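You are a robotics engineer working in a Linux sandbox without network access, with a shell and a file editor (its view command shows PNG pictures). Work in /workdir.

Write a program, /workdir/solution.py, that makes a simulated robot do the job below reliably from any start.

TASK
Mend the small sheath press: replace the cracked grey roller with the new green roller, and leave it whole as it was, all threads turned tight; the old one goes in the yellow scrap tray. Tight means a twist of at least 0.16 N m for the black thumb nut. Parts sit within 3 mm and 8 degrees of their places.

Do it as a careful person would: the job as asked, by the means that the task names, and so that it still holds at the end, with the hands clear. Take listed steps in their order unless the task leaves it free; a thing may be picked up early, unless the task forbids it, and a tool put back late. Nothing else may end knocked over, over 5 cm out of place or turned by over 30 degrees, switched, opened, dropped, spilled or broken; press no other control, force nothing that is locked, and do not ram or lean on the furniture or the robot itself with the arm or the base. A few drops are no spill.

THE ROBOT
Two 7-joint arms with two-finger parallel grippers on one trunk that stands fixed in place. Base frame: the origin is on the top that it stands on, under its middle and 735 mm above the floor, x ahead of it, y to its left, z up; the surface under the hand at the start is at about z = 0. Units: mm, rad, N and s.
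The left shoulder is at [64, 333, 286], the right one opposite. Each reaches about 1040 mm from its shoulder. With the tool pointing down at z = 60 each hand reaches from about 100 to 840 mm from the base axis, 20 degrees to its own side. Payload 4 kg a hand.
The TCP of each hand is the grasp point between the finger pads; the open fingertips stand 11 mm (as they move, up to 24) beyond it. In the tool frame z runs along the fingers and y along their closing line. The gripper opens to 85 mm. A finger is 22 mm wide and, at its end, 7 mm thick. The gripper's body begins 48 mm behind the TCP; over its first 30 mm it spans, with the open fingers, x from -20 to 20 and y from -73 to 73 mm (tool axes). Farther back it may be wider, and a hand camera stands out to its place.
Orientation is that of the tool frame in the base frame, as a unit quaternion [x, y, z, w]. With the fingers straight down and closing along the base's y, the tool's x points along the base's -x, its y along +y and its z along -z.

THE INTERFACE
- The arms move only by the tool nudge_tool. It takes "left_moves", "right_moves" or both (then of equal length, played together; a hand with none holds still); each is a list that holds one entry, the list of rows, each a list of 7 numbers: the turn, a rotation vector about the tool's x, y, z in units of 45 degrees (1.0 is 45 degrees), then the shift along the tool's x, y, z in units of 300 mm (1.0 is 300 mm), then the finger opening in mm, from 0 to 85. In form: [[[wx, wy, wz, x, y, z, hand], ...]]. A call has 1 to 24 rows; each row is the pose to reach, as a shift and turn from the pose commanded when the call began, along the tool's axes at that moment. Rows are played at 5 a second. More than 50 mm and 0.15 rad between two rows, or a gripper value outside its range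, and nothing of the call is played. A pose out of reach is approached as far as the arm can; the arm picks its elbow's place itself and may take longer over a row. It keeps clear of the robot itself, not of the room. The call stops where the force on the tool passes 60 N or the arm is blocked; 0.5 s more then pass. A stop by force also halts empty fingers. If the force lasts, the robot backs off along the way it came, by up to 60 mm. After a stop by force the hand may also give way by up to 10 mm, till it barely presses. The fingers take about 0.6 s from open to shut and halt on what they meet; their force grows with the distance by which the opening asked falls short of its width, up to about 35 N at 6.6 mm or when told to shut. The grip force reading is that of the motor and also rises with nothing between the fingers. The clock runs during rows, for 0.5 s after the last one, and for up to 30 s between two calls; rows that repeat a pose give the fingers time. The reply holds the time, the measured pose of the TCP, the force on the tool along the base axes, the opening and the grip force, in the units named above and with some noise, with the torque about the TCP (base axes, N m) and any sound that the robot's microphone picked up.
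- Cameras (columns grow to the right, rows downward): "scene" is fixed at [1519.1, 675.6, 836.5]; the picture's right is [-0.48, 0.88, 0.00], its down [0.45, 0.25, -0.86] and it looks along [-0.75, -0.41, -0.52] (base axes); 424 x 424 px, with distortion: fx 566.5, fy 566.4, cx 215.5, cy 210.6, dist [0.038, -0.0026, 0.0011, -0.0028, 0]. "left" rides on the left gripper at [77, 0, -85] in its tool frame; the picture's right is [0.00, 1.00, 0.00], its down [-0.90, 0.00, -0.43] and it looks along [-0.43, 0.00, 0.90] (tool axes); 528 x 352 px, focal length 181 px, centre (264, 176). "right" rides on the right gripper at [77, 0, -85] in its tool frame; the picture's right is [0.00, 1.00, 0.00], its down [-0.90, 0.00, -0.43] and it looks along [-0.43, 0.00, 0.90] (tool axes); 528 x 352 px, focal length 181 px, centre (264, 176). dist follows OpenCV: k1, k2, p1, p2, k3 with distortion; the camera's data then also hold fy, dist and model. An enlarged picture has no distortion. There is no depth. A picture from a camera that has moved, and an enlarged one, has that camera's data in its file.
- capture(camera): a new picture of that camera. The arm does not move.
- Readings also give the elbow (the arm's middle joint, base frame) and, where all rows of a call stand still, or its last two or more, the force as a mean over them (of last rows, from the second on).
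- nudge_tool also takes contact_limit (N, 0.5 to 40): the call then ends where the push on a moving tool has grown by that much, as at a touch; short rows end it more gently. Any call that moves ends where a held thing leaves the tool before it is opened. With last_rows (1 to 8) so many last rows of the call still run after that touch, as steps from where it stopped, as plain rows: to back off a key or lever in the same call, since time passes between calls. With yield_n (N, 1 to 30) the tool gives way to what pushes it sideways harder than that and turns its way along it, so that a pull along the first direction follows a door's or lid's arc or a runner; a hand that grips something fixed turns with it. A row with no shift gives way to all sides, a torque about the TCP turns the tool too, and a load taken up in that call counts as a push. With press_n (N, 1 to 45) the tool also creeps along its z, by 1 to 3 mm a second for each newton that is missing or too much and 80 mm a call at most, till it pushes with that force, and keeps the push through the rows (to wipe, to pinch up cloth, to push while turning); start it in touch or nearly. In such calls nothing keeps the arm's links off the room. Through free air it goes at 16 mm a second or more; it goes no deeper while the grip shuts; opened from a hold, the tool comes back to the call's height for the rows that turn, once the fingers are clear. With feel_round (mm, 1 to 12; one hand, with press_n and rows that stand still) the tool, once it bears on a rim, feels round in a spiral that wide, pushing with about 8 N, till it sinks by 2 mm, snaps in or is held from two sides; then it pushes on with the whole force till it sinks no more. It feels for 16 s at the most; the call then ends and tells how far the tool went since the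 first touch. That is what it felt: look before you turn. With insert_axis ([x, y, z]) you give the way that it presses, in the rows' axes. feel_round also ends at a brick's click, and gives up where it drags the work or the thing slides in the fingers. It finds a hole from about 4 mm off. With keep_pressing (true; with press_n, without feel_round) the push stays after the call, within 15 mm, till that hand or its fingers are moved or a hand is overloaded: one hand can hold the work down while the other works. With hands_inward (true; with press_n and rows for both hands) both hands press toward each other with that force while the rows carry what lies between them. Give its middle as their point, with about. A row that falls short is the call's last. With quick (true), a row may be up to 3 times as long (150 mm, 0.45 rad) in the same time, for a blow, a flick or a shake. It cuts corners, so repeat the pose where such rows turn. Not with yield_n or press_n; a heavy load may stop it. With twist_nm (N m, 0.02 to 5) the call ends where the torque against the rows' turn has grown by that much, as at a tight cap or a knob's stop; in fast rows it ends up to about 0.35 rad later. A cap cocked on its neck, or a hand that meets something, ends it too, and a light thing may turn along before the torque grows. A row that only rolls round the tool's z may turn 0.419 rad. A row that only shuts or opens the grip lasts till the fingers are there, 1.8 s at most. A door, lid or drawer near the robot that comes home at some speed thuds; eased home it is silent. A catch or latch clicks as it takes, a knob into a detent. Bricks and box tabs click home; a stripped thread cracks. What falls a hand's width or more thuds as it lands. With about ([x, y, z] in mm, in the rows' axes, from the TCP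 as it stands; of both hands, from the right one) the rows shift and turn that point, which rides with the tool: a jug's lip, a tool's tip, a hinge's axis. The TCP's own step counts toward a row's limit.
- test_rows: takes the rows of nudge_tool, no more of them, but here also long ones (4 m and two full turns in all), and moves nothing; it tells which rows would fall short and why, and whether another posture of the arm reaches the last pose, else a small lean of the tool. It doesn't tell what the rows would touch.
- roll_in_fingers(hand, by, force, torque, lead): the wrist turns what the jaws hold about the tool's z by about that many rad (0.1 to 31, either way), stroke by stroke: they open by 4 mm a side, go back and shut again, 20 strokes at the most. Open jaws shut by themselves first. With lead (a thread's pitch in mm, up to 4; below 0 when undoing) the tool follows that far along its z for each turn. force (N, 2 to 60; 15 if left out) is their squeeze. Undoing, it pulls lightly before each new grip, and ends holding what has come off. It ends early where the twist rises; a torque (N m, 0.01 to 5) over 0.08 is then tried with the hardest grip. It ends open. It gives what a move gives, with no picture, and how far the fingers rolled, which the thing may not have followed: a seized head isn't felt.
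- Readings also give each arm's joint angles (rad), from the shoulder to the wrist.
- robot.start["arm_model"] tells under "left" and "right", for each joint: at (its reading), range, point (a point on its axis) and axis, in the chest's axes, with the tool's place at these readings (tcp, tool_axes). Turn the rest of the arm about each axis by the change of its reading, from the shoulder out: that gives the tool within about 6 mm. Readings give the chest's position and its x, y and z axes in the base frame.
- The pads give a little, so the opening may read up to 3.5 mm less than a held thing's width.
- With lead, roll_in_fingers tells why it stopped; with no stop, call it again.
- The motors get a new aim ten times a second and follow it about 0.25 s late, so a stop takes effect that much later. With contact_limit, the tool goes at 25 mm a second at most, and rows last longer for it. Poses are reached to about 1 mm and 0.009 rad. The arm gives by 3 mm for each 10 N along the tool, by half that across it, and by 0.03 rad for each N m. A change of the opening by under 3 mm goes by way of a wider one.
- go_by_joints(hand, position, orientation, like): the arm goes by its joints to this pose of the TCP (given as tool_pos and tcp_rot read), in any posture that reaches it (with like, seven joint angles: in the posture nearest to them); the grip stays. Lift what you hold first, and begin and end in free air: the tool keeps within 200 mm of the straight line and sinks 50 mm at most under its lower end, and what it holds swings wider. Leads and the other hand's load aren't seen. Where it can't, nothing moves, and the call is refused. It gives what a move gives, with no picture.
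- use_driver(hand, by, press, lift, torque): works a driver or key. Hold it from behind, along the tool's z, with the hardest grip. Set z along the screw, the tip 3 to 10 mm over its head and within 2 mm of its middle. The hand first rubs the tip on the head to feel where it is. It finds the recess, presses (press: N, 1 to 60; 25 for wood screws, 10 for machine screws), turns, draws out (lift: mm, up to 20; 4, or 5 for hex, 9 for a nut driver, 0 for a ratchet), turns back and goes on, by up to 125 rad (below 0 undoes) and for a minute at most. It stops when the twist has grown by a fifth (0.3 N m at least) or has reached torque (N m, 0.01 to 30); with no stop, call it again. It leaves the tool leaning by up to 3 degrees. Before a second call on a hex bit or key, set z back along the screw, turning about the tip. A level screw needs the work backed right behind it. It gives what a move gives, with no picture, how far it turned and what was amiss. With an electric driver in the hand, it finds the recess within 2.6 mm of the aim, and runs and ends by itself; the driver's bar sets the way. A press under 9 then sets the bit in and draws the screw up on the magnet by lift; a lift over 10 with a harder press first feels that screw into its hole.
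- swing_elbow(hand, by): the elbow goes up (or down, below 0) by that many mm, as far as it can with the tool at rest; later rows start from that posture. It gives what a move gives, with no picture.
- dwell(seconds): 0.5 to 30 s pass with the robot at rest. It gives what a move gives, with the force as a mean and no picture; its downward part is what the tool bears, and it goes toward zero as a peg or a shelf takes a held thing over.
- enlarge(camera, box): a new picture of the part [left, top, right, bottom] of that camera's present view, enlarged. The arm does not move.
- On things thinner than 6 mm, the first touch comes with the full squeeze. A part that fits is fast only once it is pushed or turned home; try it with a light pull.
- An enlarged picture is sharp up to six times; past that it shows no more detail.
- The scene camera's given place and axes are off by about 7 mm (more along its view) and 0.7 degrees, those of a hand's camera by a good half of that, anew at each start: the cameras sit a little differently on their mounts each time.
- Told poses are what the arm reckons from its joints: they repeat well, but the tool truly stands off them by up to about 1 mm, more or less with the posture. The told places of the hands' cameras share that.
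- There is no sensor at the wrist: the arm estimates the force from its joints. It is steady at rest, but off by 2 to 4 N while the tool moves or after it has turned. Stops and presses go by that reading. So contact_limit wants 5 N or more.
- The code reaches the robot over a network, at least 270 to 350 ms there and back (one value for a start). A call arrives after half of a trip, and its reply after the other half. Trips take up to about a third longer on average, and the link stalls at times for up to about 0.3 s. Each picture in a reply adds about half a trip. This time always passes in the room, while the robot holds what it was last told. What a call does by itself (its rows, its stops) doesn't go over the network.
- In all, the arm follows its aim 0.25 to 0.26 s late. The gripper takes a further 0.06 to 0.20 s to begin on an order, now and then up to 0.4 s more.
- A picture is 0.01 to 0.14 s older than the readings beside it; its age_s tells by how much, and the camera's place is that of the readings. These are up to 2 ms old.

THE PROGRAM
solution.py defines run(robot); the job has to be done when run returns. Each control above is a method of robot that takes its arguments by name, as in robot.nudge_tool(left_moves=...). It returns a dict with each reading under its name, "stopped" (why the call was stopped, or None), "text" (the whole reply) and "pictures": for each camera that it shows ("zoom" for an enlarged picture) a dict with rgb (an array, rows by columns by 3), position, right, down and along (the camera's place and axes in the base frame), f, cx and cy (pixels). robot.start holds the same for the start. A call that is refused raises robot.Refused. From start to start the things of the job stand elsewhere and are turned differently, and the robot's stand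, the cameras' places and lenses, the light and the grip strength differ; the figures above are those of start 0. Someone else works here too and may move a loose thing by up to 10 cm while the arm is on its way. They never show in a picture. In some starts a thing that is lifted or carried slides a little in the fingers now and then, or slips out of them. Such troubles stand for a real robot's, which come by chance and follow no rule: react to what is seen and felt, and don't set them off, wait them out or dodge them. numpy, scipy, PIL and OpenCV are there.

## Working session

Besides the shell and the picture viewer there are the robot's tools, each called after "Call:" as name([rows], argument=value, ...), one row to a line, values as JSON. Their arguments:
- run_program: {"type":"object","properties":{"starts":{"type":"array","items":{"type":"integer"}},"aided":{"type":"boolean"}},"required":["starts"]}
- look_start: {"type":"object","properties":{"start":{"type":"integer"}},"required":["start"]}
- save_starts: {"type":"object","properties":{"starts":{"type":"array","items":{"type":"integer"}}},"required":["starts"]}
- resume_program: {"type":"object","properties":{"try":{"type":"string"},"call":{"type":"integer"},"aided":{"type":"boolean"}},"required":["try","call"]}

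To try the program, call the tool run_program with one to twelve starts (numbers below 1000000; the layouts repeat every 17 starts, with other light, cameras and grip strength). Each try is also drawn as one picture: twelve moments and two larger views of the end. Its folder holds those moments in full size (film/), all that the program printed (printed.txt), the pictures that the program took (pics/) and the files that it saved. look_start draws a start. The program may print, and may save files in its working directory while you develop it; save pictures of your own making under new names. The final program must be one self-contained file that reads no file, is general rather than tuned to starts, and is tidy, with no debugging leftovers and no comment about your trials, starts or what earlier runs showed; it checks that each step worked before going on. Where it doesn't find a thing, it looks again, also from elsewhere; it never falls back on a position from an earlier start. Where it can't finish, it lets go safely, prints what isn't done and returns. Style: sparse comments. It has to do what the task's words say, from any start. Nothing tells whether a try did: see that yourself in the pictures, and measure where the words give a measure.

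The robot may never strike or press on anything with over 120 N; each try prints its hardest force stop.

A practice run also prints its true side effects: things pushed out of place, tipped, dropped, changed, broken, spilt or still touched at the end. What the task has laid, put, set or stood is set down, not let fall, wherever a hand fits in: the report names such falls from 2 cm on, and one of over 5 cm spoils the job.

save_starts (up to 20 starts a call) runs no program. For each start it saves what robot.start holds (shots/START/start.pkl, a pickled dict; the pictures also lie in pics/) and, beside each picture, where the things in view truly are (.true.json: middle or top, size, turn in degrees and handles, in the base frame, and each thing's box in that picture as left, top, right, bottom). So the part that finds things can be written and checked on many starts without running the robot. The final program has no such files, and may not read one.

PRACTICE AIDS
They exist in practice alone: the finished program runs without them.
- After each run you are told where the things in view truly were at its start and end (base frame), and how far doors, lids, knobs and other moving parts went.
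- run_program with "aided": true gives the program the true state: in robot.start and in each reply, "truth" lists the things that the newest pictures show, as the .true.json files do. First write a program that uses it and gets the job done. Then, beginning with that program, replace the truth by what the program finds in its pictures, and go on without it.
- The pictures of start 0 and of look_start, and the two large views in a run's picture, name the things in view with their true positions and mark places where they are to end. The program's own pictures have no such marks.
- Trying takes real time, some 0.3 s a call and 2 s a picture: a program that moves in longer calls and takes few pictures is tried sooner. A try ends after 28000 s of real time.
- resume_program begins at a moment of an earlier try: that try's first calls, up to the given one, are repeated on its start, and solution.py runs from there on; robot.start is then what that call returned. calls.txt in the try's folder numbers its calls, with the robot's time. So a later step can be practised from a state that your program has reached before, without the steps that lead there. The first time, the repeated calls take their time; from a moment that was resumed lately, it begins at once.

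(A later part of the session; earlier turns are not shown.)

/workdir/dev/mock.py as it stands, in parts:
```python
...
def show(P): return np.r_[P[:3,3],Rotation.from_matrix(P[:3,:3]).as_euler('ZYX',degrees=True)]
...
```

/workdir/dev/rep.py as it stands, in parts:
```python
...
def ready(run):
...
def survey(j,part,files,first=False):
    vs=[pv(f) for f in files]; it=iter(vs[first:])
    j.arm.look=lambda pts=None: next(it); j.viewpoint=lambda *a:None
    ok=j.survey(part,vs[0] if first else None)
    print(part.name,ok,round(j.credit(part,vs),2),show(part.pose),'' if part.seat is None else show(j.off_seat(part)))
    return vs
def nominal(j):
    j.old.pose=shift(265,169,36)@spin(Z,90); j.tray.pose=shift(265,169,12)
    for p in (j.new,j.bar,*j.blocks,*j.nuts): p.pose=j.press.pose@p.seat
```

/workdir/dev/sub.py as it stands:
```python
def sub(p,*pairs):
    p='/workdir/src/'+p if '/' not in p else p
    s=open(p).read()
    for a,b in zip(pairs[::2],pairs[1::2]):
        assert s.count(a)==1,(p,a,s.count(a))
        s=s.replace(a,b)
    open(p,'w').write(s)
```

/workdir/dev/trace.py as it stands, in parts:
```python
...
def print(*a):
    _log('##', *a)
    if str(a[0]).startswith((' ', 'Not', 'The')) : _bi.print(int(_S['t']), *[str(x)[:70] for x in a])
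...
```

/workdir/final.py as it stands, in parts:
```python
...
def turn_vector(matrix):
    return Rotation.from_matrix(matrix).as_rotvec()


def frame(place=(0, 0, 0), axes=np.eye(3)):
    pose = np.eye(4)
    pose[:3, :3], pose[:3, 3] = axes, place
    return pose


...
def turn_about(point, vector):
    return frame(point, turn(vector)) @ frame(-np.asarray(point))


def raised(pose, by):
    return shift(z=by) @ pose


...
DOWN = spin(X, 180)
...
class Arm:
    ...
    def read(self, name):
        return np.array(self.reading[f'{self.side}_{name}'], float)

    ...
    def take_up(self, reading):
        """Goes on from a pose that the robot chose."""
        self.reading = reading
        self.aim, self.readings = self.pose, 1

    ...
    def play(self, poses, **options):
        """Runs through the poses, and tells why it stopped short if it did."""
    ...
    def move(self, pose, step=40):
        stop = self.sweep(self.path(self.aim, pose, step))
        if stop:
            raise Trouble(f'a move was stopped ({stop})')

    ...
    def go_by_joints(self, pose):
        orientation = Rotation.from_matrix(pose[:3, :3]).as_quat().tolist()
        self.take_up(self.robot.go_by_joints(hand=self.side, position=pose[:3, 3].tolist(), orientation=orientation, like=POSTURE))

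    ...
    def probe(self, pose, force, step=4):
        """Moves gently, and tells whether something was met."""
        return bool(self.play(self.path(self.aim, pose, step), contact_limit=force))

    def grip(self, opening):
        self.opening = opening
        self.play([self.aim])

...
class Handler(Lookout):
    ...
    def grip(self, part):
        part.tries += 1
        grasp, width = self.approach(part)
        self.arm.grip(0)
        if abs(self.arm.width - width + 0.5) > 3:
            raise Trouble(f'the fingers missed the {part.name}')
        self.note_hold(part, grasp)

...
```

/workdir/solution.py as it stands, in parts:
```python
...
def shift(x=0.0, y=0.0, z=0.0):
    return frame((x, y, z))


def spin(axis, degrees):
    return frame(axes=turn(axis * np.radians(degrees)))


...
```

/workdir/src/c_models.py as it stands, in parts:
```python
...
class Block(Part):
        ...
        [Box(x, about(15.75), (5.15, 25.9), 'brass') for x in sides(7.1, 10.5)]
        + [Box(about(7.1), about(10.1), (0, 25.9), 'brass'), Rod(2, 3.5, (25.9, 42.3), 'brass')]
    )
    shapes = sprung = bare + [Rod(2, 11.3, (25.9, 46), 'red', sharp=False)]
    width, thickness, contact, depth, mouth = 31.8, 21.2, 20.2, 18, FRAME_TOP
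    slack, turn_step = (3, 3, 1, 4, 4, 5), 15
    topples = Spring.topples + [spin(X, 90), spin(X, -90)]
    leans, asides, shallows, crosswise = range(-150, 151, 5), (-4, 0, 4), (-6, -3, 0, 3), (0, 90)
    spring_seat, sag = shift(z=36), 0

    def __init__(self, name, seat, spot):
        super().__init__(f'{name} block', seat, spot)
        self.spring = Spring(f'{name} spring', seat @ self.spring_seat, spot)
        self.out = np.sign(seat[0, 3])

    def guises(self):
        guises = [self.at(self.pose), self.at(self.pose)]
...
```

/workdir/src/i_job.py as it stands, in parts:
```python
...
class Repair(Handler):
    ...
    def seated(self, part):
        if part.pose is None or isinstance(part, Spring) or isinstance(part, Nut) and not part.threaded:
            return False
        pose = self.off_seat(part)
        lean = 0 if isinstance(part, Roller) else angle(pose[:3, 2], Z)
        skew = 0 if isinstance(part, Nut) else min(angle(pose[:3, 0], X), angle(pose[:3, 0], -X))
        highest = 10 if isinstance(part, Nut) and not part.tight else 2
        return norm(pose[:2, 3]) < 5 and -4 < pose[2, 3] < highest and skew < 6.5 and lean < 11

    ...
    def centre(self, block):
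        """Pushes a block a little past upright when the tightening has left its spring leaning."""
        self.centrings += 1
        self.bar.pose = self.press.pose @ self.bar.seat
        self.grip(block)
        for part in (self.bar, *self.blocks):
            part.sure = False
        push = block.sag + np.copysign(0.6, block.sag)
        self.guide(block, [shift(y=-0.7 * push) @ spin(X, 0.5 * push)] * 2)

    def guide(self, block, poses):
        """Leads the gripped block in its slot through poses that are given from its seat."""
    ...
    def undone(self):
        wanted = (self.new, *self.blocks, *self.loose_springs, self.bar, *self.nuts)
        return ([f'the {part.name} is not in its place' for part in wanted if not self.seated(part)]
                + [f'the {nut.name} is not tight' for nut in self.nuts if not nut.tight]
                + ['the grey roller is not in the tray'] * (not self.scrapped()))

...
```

```bash
cd /workdir && cp final.py final_036.py && cp -r src src_036 && cat > dev/twist.py <<'E'

def run(robot):
    arm = Arm.__new__(Arm)
    arm.robot, arm.side = robot, 'left'
    arm.take_up(robot.start); arm.opening = 85
    arm.go_by_joints(frame((580, 178.5, 330)) @ DOWN)
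    for x in (465, 695):
        arm.opening = 46
        top = frame((x, 178.5, 200.8)) @ DOWN
        arm.move(raised(top, 90)); arm.move(raised(top, 30)); arm.probe(top, 10)
        arm.play([arm.aim] * 3)
        print('nut', x, 'free torque', arm.read('ft_torque'), arm.pose[:3, 3])
        arm.grip(0); arm.play([arm.aim] * 4)
        zero, start, read0 = arm.read('ft_torque')[2], arm.aim, arm.pose
        print(' gripped', arm.width, arm.read('ft_torque'), arm.read('ft_force'))
        for k in range(1, 25):
            pose = turn_about(start[:3, 3], -np.radians(0.4 * k) * Z) @ start
            arm.play([pose] * 4)
            t = arm.read('ft_torque')[2] - zero
            print('  asked %.1f deg, hand turned %.2f deg, twist %.3f' % (0.4 * k, np.degrees(turn_vector(read0[:3, :3].T @ arm.pose[:3, :3])[2]), t))
            if abs(t) > 0.24: break
        arm.grip(46); arm.move(raised(top, 100))
    arm.opening = 85
    arm.move(frame((560, 178.5, 380)) @ DOWN)
    robot.capture(camera='left')
E
cat final.py dev/twist.py > solution.py
```

```text
(no output)
```

Call:
resume_program(try="036_start114", call=643)

```text
start 114: the program ran to its end; ended at 2070 s after 27 calls; force stops 0; side effects: none; picture: runs/037_start114/film.png
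truly, at the start (base frame, mm): green roller middle [836.0, 189.0, 32.0], turned -158.0 degrees; brass bearing block middle [658.0, 179.0, 138.0], turned 180.0 degrees; red rubber spring middle [658.0, 180.0, 153.0], turned 180.0 degrees; brass bearing block middle [502.0, 179.0, 138.0], turned 180.0 degrees; red rubber spring middle [503.0, 180.0, 153.0], turned 180.0 degrees; top bar middle [580.0, 179.0, 168.0], turned 180.0 degrees; black thumb nut middle [695.0, 179.0, 182.0], turned -180.0 degrees; black thumb nut middle [465.0, 179.0, 182.0], turned -180.0 degrees; cracked grey roller middle [580.0, 178.0, 108.0], turned 180.0 degrees; mangle scrap top [265.0, 169.0, 16.0], turned 180.0 degrees; small sheath press crank middle [567.0, 178.0, 66.0], turned to 16.5 degrees (shut 0.0, open 360.0)
truly, at the end (base frame, mm): green roller middle [580.0, 178.0, 108.0], turned 180.0 degrees; brass bearing block middle [657.0, 180.0, 138.0], turned 180.0 degrees; red rubber spring middle [657.0, 181.0, 153.0], turned 133.0 degrees; brass bearing block middle [502.0, 180.0, 138.0], turned -180.0 degrees; red rubber spring middle [502.0, 181.0, 153.0], turned 173.0 degrees; top bar middle [579.0, 179.0, 168.0], turned 180.0 degrees; black thumb nut middle [695.0, 178.0, 182.0], turned 140.0 degrees; black thumb nut middle [465.0, 179.0, 182.0], turned 42.0 degrees; cracked grey roller middle [264.0, 169.0, 36.0], turned 90.0 degrees; mangle scrap top [265.0, 169.0, 16.0], turned 180.0 degrees; small sheath press crank middle [566.0, 177.0, 67.0], turned to 427.7 degrees (shut 0.0, open 360.0); small sheath press middle [580.0, 191.0, 98.0], turned 180.0 degrees; repair work board middle [565.0, 211.0, 17.0], turned 180.0 degrees; sheath press leaflet middle [663.0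, -133.0, 133.0], turned -168.0 degrees
truly, parts that move: small sheath press crank turns from 0 (shut) to 360 (open) degrees: 16.5 at the start, 16.5 to 427.7 on the way, 427.7 at the end
nut 465 free torque [ 0.09 -0.1   0.  ] [465.  179.2 200.5]
 gripped 29.2 [ 0.08 -0.16 -0.02] [-0.4 -4.2  0.7]
  asked 0.4 deg, hand turned -0.00 deg, twist -0.030
  asked 0.8 deg, hand turned 0.23 deg, twist 0.120
  asked 1.2 deg, hand turned 0.46 deg, twist 0.150
  asked 1.6 deg, hand turned 0.80 deg, twist 0.100
  asked 2.0 deg, hand turned 1.26 deg, twist 0.330
nut 695 free torque [-0.17  0.    0.06] [695.3 178.9 201.2]
 gripped 29.6 [-0.21 -0.05  0.07] [ 0.2 -1.6  1.6]
  asked 0.4 deg, hand turned 0.00 deg, twist 0.130
  asked 0.8 deg, hand turned 0.00 deg, twist 0.220
  asked 1.2 deg, hand turned 0.57 deg, twist 0.250
```

```bash
cd /workdir && cat > dev/wait.py <<'E'

def run(robot):
    for _ in range(4):
        robot.dwell(seconds=30)
    robot.capture(camera='left')
E
cat final.py dev/wait.py > solution.py
```

```text
(no output)
```

Call:
resume_program(try="036_start114", call=643)

```text
start 114: the program ran to its end; ended at 2146 s after 5 calls; force stops 0; side effects: none; picture: runs/038_start114/film.png
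truly, at the start (base frame, mm): green roller middle [836.0, 189.0, 32.0], turned -158.0 degrees; brass bearing block middle [658.0, 179.0, 138.0], turned 180.0 degrees; red rubber spring middle [658.0, 180.0, 153.0], turned 180.0 degrees; brass bearing block middle [502.0, 179.0, 138.0], turned 180.0 degrees; red rubber spring middle [503.0, 180.0, 153.0], turned 180.0 degrees; top bar middle [580.0, 179.0, 168.0], turned 180.0 degrees; black thumb nut middle [695.0, 179.0, 182.0], turned -180.0 degrees; black thumb nut middle [465.0, 179.0, 182.0], turned -180.0 degrees; cracked grey roller middle [580.0, 178.0, 108.0], turned 180.0 degrees; mangle scrap top [265.0, 169.0, 16.0], turned 180.0 degrees; small sheath press crank middle [567.0, 178.0, 66.0], turned to 16.5 degrees (shut 0.0, open 360.0)
truly, at the end (base frame, mm): green roller middle [579.0, 178.0, 108.0], turned 180.0 degrees; brass bearing block middle [657.0, 178.0, 138.0], turned 180.0 degrees; red rubber spring middle [657.0, 179.0, 153.0], turned 134.0 degrees; brass bearing block middle [502.0, 178.0, 138.0], turned -180.0 degrees; red rubber spring middle [502.0, 179.0, 153.0], turned 173.0 degrees; top bar middle [579.0, 179.0, 168.0], turned 180.0 degrees; black thumb nut middle [695.0, 178.0, 182.0], turned 141.0 degrees; black thumb nut middle [465.0, 179.0, 182.0], turned 42.0 degrees; cracked grey roller middle [264.0, 169.0, 36.0], turned 90.0 degrees; mangle scrap top [265.0, 169.0, 16.0], turned 180.0 degrees; small sheath press crank middle [566.0, 177.0, 67.0], turned to 413.4 degrees (shut 0.0, open 360.0); small sheath press middle [580.0, 191.0, 98.0], turned 180.0 degrees; repair work board middle [565.0, 211.0, 17.0], turned 180.0 degrees; sheath press leaflet middle [663.0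, -133.0, 133.0], turned -168.0 degrees
truly, parts that move: small sheath press crank turns from 0 (shut) to 360 (open) degrees: 16.5 at the start, 16.5 to 413.4 on the way, 413.4 at the end
```

```bash
cd /workdir && cp final_036.py solution.py && for c in 508 533 557 582 607 631; do awk -v c=$c '$1>=c && $1<=c+10 {if(p) printf "%.1f ", $2-p; p=$2} END{print ""}' runs/036_start122/calls.txt; done; echo; for c in 474 499 523 547 571; do awk -v c=$c '$1>=c && $1<=c+10 {if(p) printf "%.1f ", $2-p; p=$2} END{print ""}' runs/036_start114/calls.txt; done; sed -n 1,200p dev/mock.py | head -150
```

```text
1.2 2.6 1.5 1.2 1.0 1.3 1.8 1.0 3.3 0.3 
1.3 2.7 1.4 1.2 1.0 1.3 1.8 1.0 3.3 0.3 
1.4 2.6 1.9 1.3 1.0 1.2 1.9 1.0 3.3 0.3 
1.4 2.6 1.4 1.5 1.0 2.1 1.9 1.0 3.2 0.3 
1.4 2.6 1.9 1.2 1.2 1.4 1.9 1.0 3.2 0.4 
1.2 2.6 1.9 1.3 1.0 1.2 1.9 1.0 3.3 0.3 

1.2 2.6 1.5 1.5 1.1 2.1 1.9 1.0 3.3 0.4 
1.2 2.7 2.0 1.4 1.0 1.9 2.0 1.1 3.3 0.4 
1.5 2.8 1.9 1.6 1.1 1.6 1.9 1.1 3.3 0.4 
1.4 2.7 1.4 1.5 1.1 1.2 1.8 1.1 3.3 0.4 
1.3 2.6 1.8 1.4 1.1 1.7 1.9 1.2 3.3 0.3 
# Kinematic mock: true poses stand in for vision; random slips land parts in random rests.
import sys,pickle,glob,time
exec(''.join(open(f).read() for f in sorted(glob.glob('/workdir/src/[a-z]_*.py'))))
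np.set_printoptions(precision=1,suppress=True,linewidth=200)
import warnings; warnings.simplefilter('ignore')
def show(P): return np.r_[P[:3,3],Rotation.from_matrix(P[:3,:3]).as_euler('ZYX',degrees=True)]
START=pickle.load(open(sorted(glob.glob('/workdir/shots/*/start.pkl'))[0],'rb'))
PP=shift(580,179,12)
class Mock:
    class Refused(Exception): pass
    start=START
    def __init__(s,seed,slip):
        s.rng=np.random.default_rng(seed); s.pose=frame((560,200,380))@DOWN; s.w=85; s.held=None; s.slip=slip; s.calls=0; s.drops=[]
    def reading(s,stop=None):
        r=dict(START); r.update({'left_tool_pos':s.pose[:3,3].copy(),'left_tcp_rot':Rotation.from_matrix(s.pose[:3,:3]).as_quat(),'left_grip_width':s.w,
            'left_joint angles':[0,0,0,1,0,1,-np.arctan2(s.pose[1,0],s.pose[0,0])],'stopped':stop,'text':'','left_ft_force':[0,0,0]})
        return r
    def drop(s):
        p=s.held; s.held=None; s.w=0
        at=s.true[p.name][:3,3]
        def land(p,at,sd):
            for k in range(500):
                xy=at[:2]+s.rng.normal(0,sd+k/10,2)
                rest=p.rests[s.rng.integers(len(p.rests))]
                z=12 if BOARD.gap(np.array([*(xy-PP[:2,3]),-1]))<0 else 0
                pose=shift(*xy,z)@spin(Z,s.rng.uniform(0,360))@rest
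                th=p.at(pose); loc=apply(inverse(PP),th.points)
                if loc[:,1].max()>205 or loc[:,1].min()<-148: continue
                if isinstance(p,Roller) and (abs(apply(inverse(s.true['scrap tray']),th.points)).max(0)[:2]<(91,106)).all(): pose=raised(pose,4.1); th=p.at(pose)
                obs=[Thing(x,PP) for x in (PRESS,CHOCKS_AND_AXLE,PEGS)]+[q.at(s.true[q.name]) for q in s.job.parts if q is not p and q.name in s.true]
                if th.clear_of(obs,0.01) and BOARD.gap(loc).min()>-0.1:
                    s.true[p.name]=pose; s.drops.append(p.name); print('   DROP',p.name,show(inverse(PP)@pose)); return
        land(p,at,25)
        if isinstance(p,Block) and p.name not in s.bare and s.rng.random()<.7:
            s.bare.add(p.name); land(p.spring,at,40)
    def nudge_tool(s,left_moves,contact_limit=None):
        s.calls+=1
        rows=np.array(left_moves[0]); base=s.pose; last=np.zeros(6)
        assert len(rows)<=24
        for r in rows:
            v=np.r_[r[:3]*np.pi/4,r[3:6]*300]
            assert norm(v[3:]-last[3:])<=50.01 and norm(turn_vector(turn(last[:3]).T@turn(v[:3])))<=0.15,(v,last)
            assert 0<=r[6]<=85
            last=v; new=base@frame(v[3:],turn(v[:3]))
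            if s.held:
                p=s.held; th=p.at(new@s.hold); loc=inverse(PP)@th.pose
                if isinstance(p,Nut) and abs(abs(loc[0,3])-115)<2 and abs(loc[1,3])<2 and loc[2,3]<178: 
                    if norm(v[:3])>.5: s.stuck=True
                if getattr(s,'stuck',False) and r[6]==0: new[2,3]=min(new[2,3],s.pose[2,3])
                if contact_limit and th.points[:,2].min()<11.9 and new[2,3]<s.pose[2,3]:
                    s.pose=raised(new,12-th.points[:,2].min()); s.true[p.name]=s.pose@s.hold; return s.reading("row's line")
                way=norm(new[:3,3]-s.pose[:3,3])
                s.true[p.name]=new@s.hold
                if way>10 and s.rng.random()<s.slip*way/350:
                    s.pose=new; s.drop(); return s.reading('the held thing left the tool')
            s.pose=new
            if not s.job.arm.reaches(new): print('   !! out of reach',show(new))
            h=hand(round(s.w)).at(new)
            obs=[Thing(x,PP) for x in (GROUND,PRESS,LEAFLET)]+[q.at(s.true[q.name]) for q in s.job.parts if q.name in s.true and q is not s.held and q is not s.job.held]
            if not h.clear_of(obs,-2): print('   !! hand collides',show(inverse(PP)@new@DOWN),[getattr(o,'name','fixed') for o in obs if not h.clear_of([o],-2)])
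        o=rows[-1][6]
        if o==0 and not s.held:
            near=[q for q in s.job.parts if q.name in s.true and not isinstance(q,Tray) and q.at(s.true[q.name]).gap(apply(s.pose,[[0,0,17]]))[0]<8]
            if near:
                p=min(near,key=lambda q:q.at(s.true[q.name]).gap(apply(s.pose,[[0,0,17]]))[0]); s.held=p; s.hold=inverse(s.pose)@s.true[p.name]
                s.w=p.thickness if isinstance(p,Block) and abs(s.hold[1,0])>.7 else p.width
            else: s.w=0
        elif o>0:
            if s.held and isinstance(s.held,Spring) and s.true[s.held.name][2,3]>120:
                s.bare.discard(s.held.name.replace('spring','block')); del s.true[s.held.name]
            s.held=None; s.w=o; s.stuck=False
        return s.reading()
    def roll_in_fingers(s,hand,by,lead,force=15,torque=None):
        p=min(s.job.nuts,key=lambda q:norm(s.true[q.name][:3,3]-s.pose[:3,3])); z=s.true[p.name][2,3]-12
        dz=np.clip(z-by/2/np.pi*1.25,170.3,177.7)-z
        s.pose=raised(s.pose,dz); s.true[p.name]=raised(s.true[p.name],dz)
        if by<0 and z+dz>177.6:
            s.held=p; s.w=p.width; s.hold=inverse(p.grasp()); return s.reading('come off, still held')
        return s.reading('torque asked for' if z+dz<170.31 else None)
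    def go_by_joints(s,position,orientation,**k):
        s.pose=frame(position,Rotation.from_quat(orientation).as_matrix()); return s.reading()
def trial(seed,slip):
    r=Mock(seed,slip); j=r.job=Repair(r); rng=r.rng; r.bare=set()
    j.arm=Arm(r,'left',r.reading()); j.press=Thing(PRESS,PP); j.facing=DOWN[:3,:3]
    r.true={p.name:PP@p.seat for p in j.parts if p.seat is not None}
    r.true['scrap tray']=shift(265+rng.uniform(-60,30)*(rng.random()<.3),168+rng.uniform(-50,80)*(rng.random()<.3),12)
    while True:
        r.true['green roller']=g=shift(rng.uniform(797,973),rng.uniform(132,275),32)@spin(Z,rng.uniform(0,360))
        if j.new.at(g).clear_of([Thing(PRESS+PEGS+CHOCKS_AND_AXLE,PP)],3): break
    print('green',show(g),'tray',show(r.true['scrap tray']))
    def ready(fitted):
        for p in fitted: p.pose,p.sure=r.true[p.name],True
    def near(p,d): return p.name in r.true and norm(p.pose[:3,3]-r.true[p.name][:3,3])<d
    def tidy(p):
        p.pose=max((r.true[p.name]@t for t in p.twins()),key=lambda q:q[2,2]-abs(q[2,1])); p.sure=True
        if isinstance(p,Block):
            p.shapes=Block.bare if p.name in r.bare else Block.sprung
            if p.shapes is Block.sprung or p.spring.pose is None: p.spring.pose=p.pose; j.lose(p.spring)
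    def track(p):
        p.sure=near(p,8)
        if p.sure: p.pose=min((r.true[p.name]@t for t in p.twins()),key=lambda q:abs(q-p.pose)[:3,:3].sum())
        return p.sure
    class V: pass
    def survey(p,first=None):
        views=[]
        for k in range(2):
            j.travel(j.viewpoint(p,views)); v=V(); v.eye=(r.pose@LENS)[:3,3]; views.append(v)
        p.sure=near(p,25)
        if p.sure: tidy(p)
        return p.sure
    def scan(p,point):
        if abs(r.true[p.name][:2,3]-point[:2]).max()<190: p.pose=r.true[p.name]; return survey(p)
    def hold():
        j.held.pose=r.pose@j.hold; return True
    j.get_ready=ready; j.track=track; j.survey=survey; j.scan=scan; j.measure_hold=hold; j.look=lambda *a:None; j.looks_bare=lambda *a:True; j.sight_press=lambda x:PP
    for name in ('plan_grasp','free_spot'):
        def wrap(f=getattr(j,name),name=name):
            def g(*a):
                t=time.time(); o=f(*a)
                print('    ',name,(show(o[1]@DOWN),show(a[0].pose@o[0]@o[1]@DOWN)) if name=='plan_grasp' else (show(inverse(PP)@o),show(j.tool_for(o)@DOWN)),round(time.time()-t,1)); return o
            return g
        setattr(j,name,wrap())
    t=time.time(); j.run(); print('RESULT',seed,not j.undone(),r.drops,r.calls,round(time.time()-t))
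if __name__=='__main__':
    for seed in range(int(sys.argv[1]),int(sys.argv[2])): trial(seed,float(sys.argv[3]))
```

```bash
cd /workdir && python3 - <<'E'
exec(open('dev/sub.py').read())
sub('i_job.py',
"""        highest = 10 if isinstance(part, Nut) and not part.tight else 2
""",
"""        held_down = part is self.bar and all(nut.threaded for nut in self.nuts)
        highest = 10 if isinstance(part, Nut) and not part.tight else 5 if held_down else 2
""",
'''        """Pushes a block a little past upright when the tightening has left its spring leaning."""''',
'''        """Pushes a block a little past upright when its spring leans, and further if the last push was too little."""''',
"""        push = block.sag + np.copysign(0.6, block.sag)
        self.guide(block, [shift(y=-0.7 * push) @ spin(X, 0.5 * push)] * 2)""",
"""        extra = 0.6 * block.push if block.push * block.sag > 0 else np.copysign(0.6, block.sag)
        block.push = np.clip(block.sag + extra, -5, 5)
        self.guide(block, [shift(y=-0.7 * block.push) @ spin(X, 0.5 * block.push)] * 2)""",
"""                + [f'the {nut.name} is not tight' for nut in self.nuts if not nut.tight]
""",
"""                + [f'the {block.spring.name} is off its centre' for block in self.blocks if abs(block.sag) > 3]
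                + [f'the {nut.name} is not tight' for nut in self.nuts if not nut.tight]
""")
sub('c_models.py', "spring_seat, sag = shift(z=36), 0", "spring_seat, sag, push = shift(z=36), 0, 0")
E
./build.sh final && diff final_036.py solution.py; (timeout 280 python3 -u dev/mock.py 0 1 0.0 2>&1 | grep -v "^     " | tail -5)
cat > /tmp/t.py <<'E'
exec(open('/workdir/dev/rep.py').read())
j,P=ready('036_start127'); nominal(j)
survey(j,j.bar,[P[511],P[513]]); print('seated',j.seated(j.bar))
j.nuts[0].threaded=False; print('seated, nut off',j.seated(j.bar)); j.nuts[0].threaded=True
j.grip=lambda b:None; j.guide=lambda b,p:print(round(b.push,2),show(p[0]))
b=j.blocks[1]
for s in (-2.2,-2.2,-2.0,-2.0,1.8,3.2): b.sag=s; j.centre(b)
print(j.undone())
E
python3 /tmp/t.py
```

```text
1696 final.py
388c388
<     spring_seat, sag = shift(z=36), 0
---
>     spring_seat, sag, push = shift(z=36), 0, 0
1421c1421,1422
<         highest = 10 if isinstance(part, Nut) and not part.tight else 2
---
>         held_down = part is self.bar and all(nut.threaded for nut in self.nuts)
>         highest = 10 if isinstance(part, Nut) and not part.tight else 5 if held_down else 2
1541c1542
<         """Pushes a block a little past upright when the tightening has left its spring leaning."""
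---
>         """Pushes a block a little past upright when its spring leans, and further if the last push was too little."""
1547,1548c1548,1550
<         push = block.sag + np.copysign(0.6, block.sag)
<         self.guide(block, [shift(y=-0.7 * push) @ spin(X, 0.5 * push)] * 2)
---
>         extra = 0.6 * block.push if block.push * block.sag > 0 else np.copysign(0.6, block.sag)
>         block.push = np.clip(block.sag + extra, -5, 5)
>         self.guide(block, [shift(y=-0.7 * block.push) @ spin(X, 0.5 * block.push)] * 2)
1677a1680
>                 + [f'the {block.spring.name} is off its centre' for block in self.blocks if abs(block.sag) > 3]
looking for the green roller
looking for the scrap tray
looking for the grey roller
The press is mended.
RESULT 0 True [] 240 6
press [579.49 178.49  10.71   0.    -0.    -0.  ] mount [-0.94 -0.5   4.68 -0.29  0.26  0.32]
top bar True 0.78 [578.55 179.95 170.28   0.08   0.32   6.09] [-0.94  1.46  2.56  0.08  0.32  6.09]
seated True
seated, nut off False
-2.8 [ 0.    1.96  0.    0.    0.   -1.4 ]
-3.88 [ 0.    2.72  0.    0.    0.   -1.94]
-4.33 [ 0.    3.03  0.    0.    0.   -2.16]
-4.6 [ 0.    3.22  0.    0.    0.   -2.3 ]
2.4 [ 0.   -1.68  0.    0.    0.    1.2 ]
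4.64 [ 0.   -3.25  0.    0.    0.    2.32]
['the far spring is off its centre', 'the near nut is not tight', 'the far nut is not tight', 'the grey roller is not in the tray']
```

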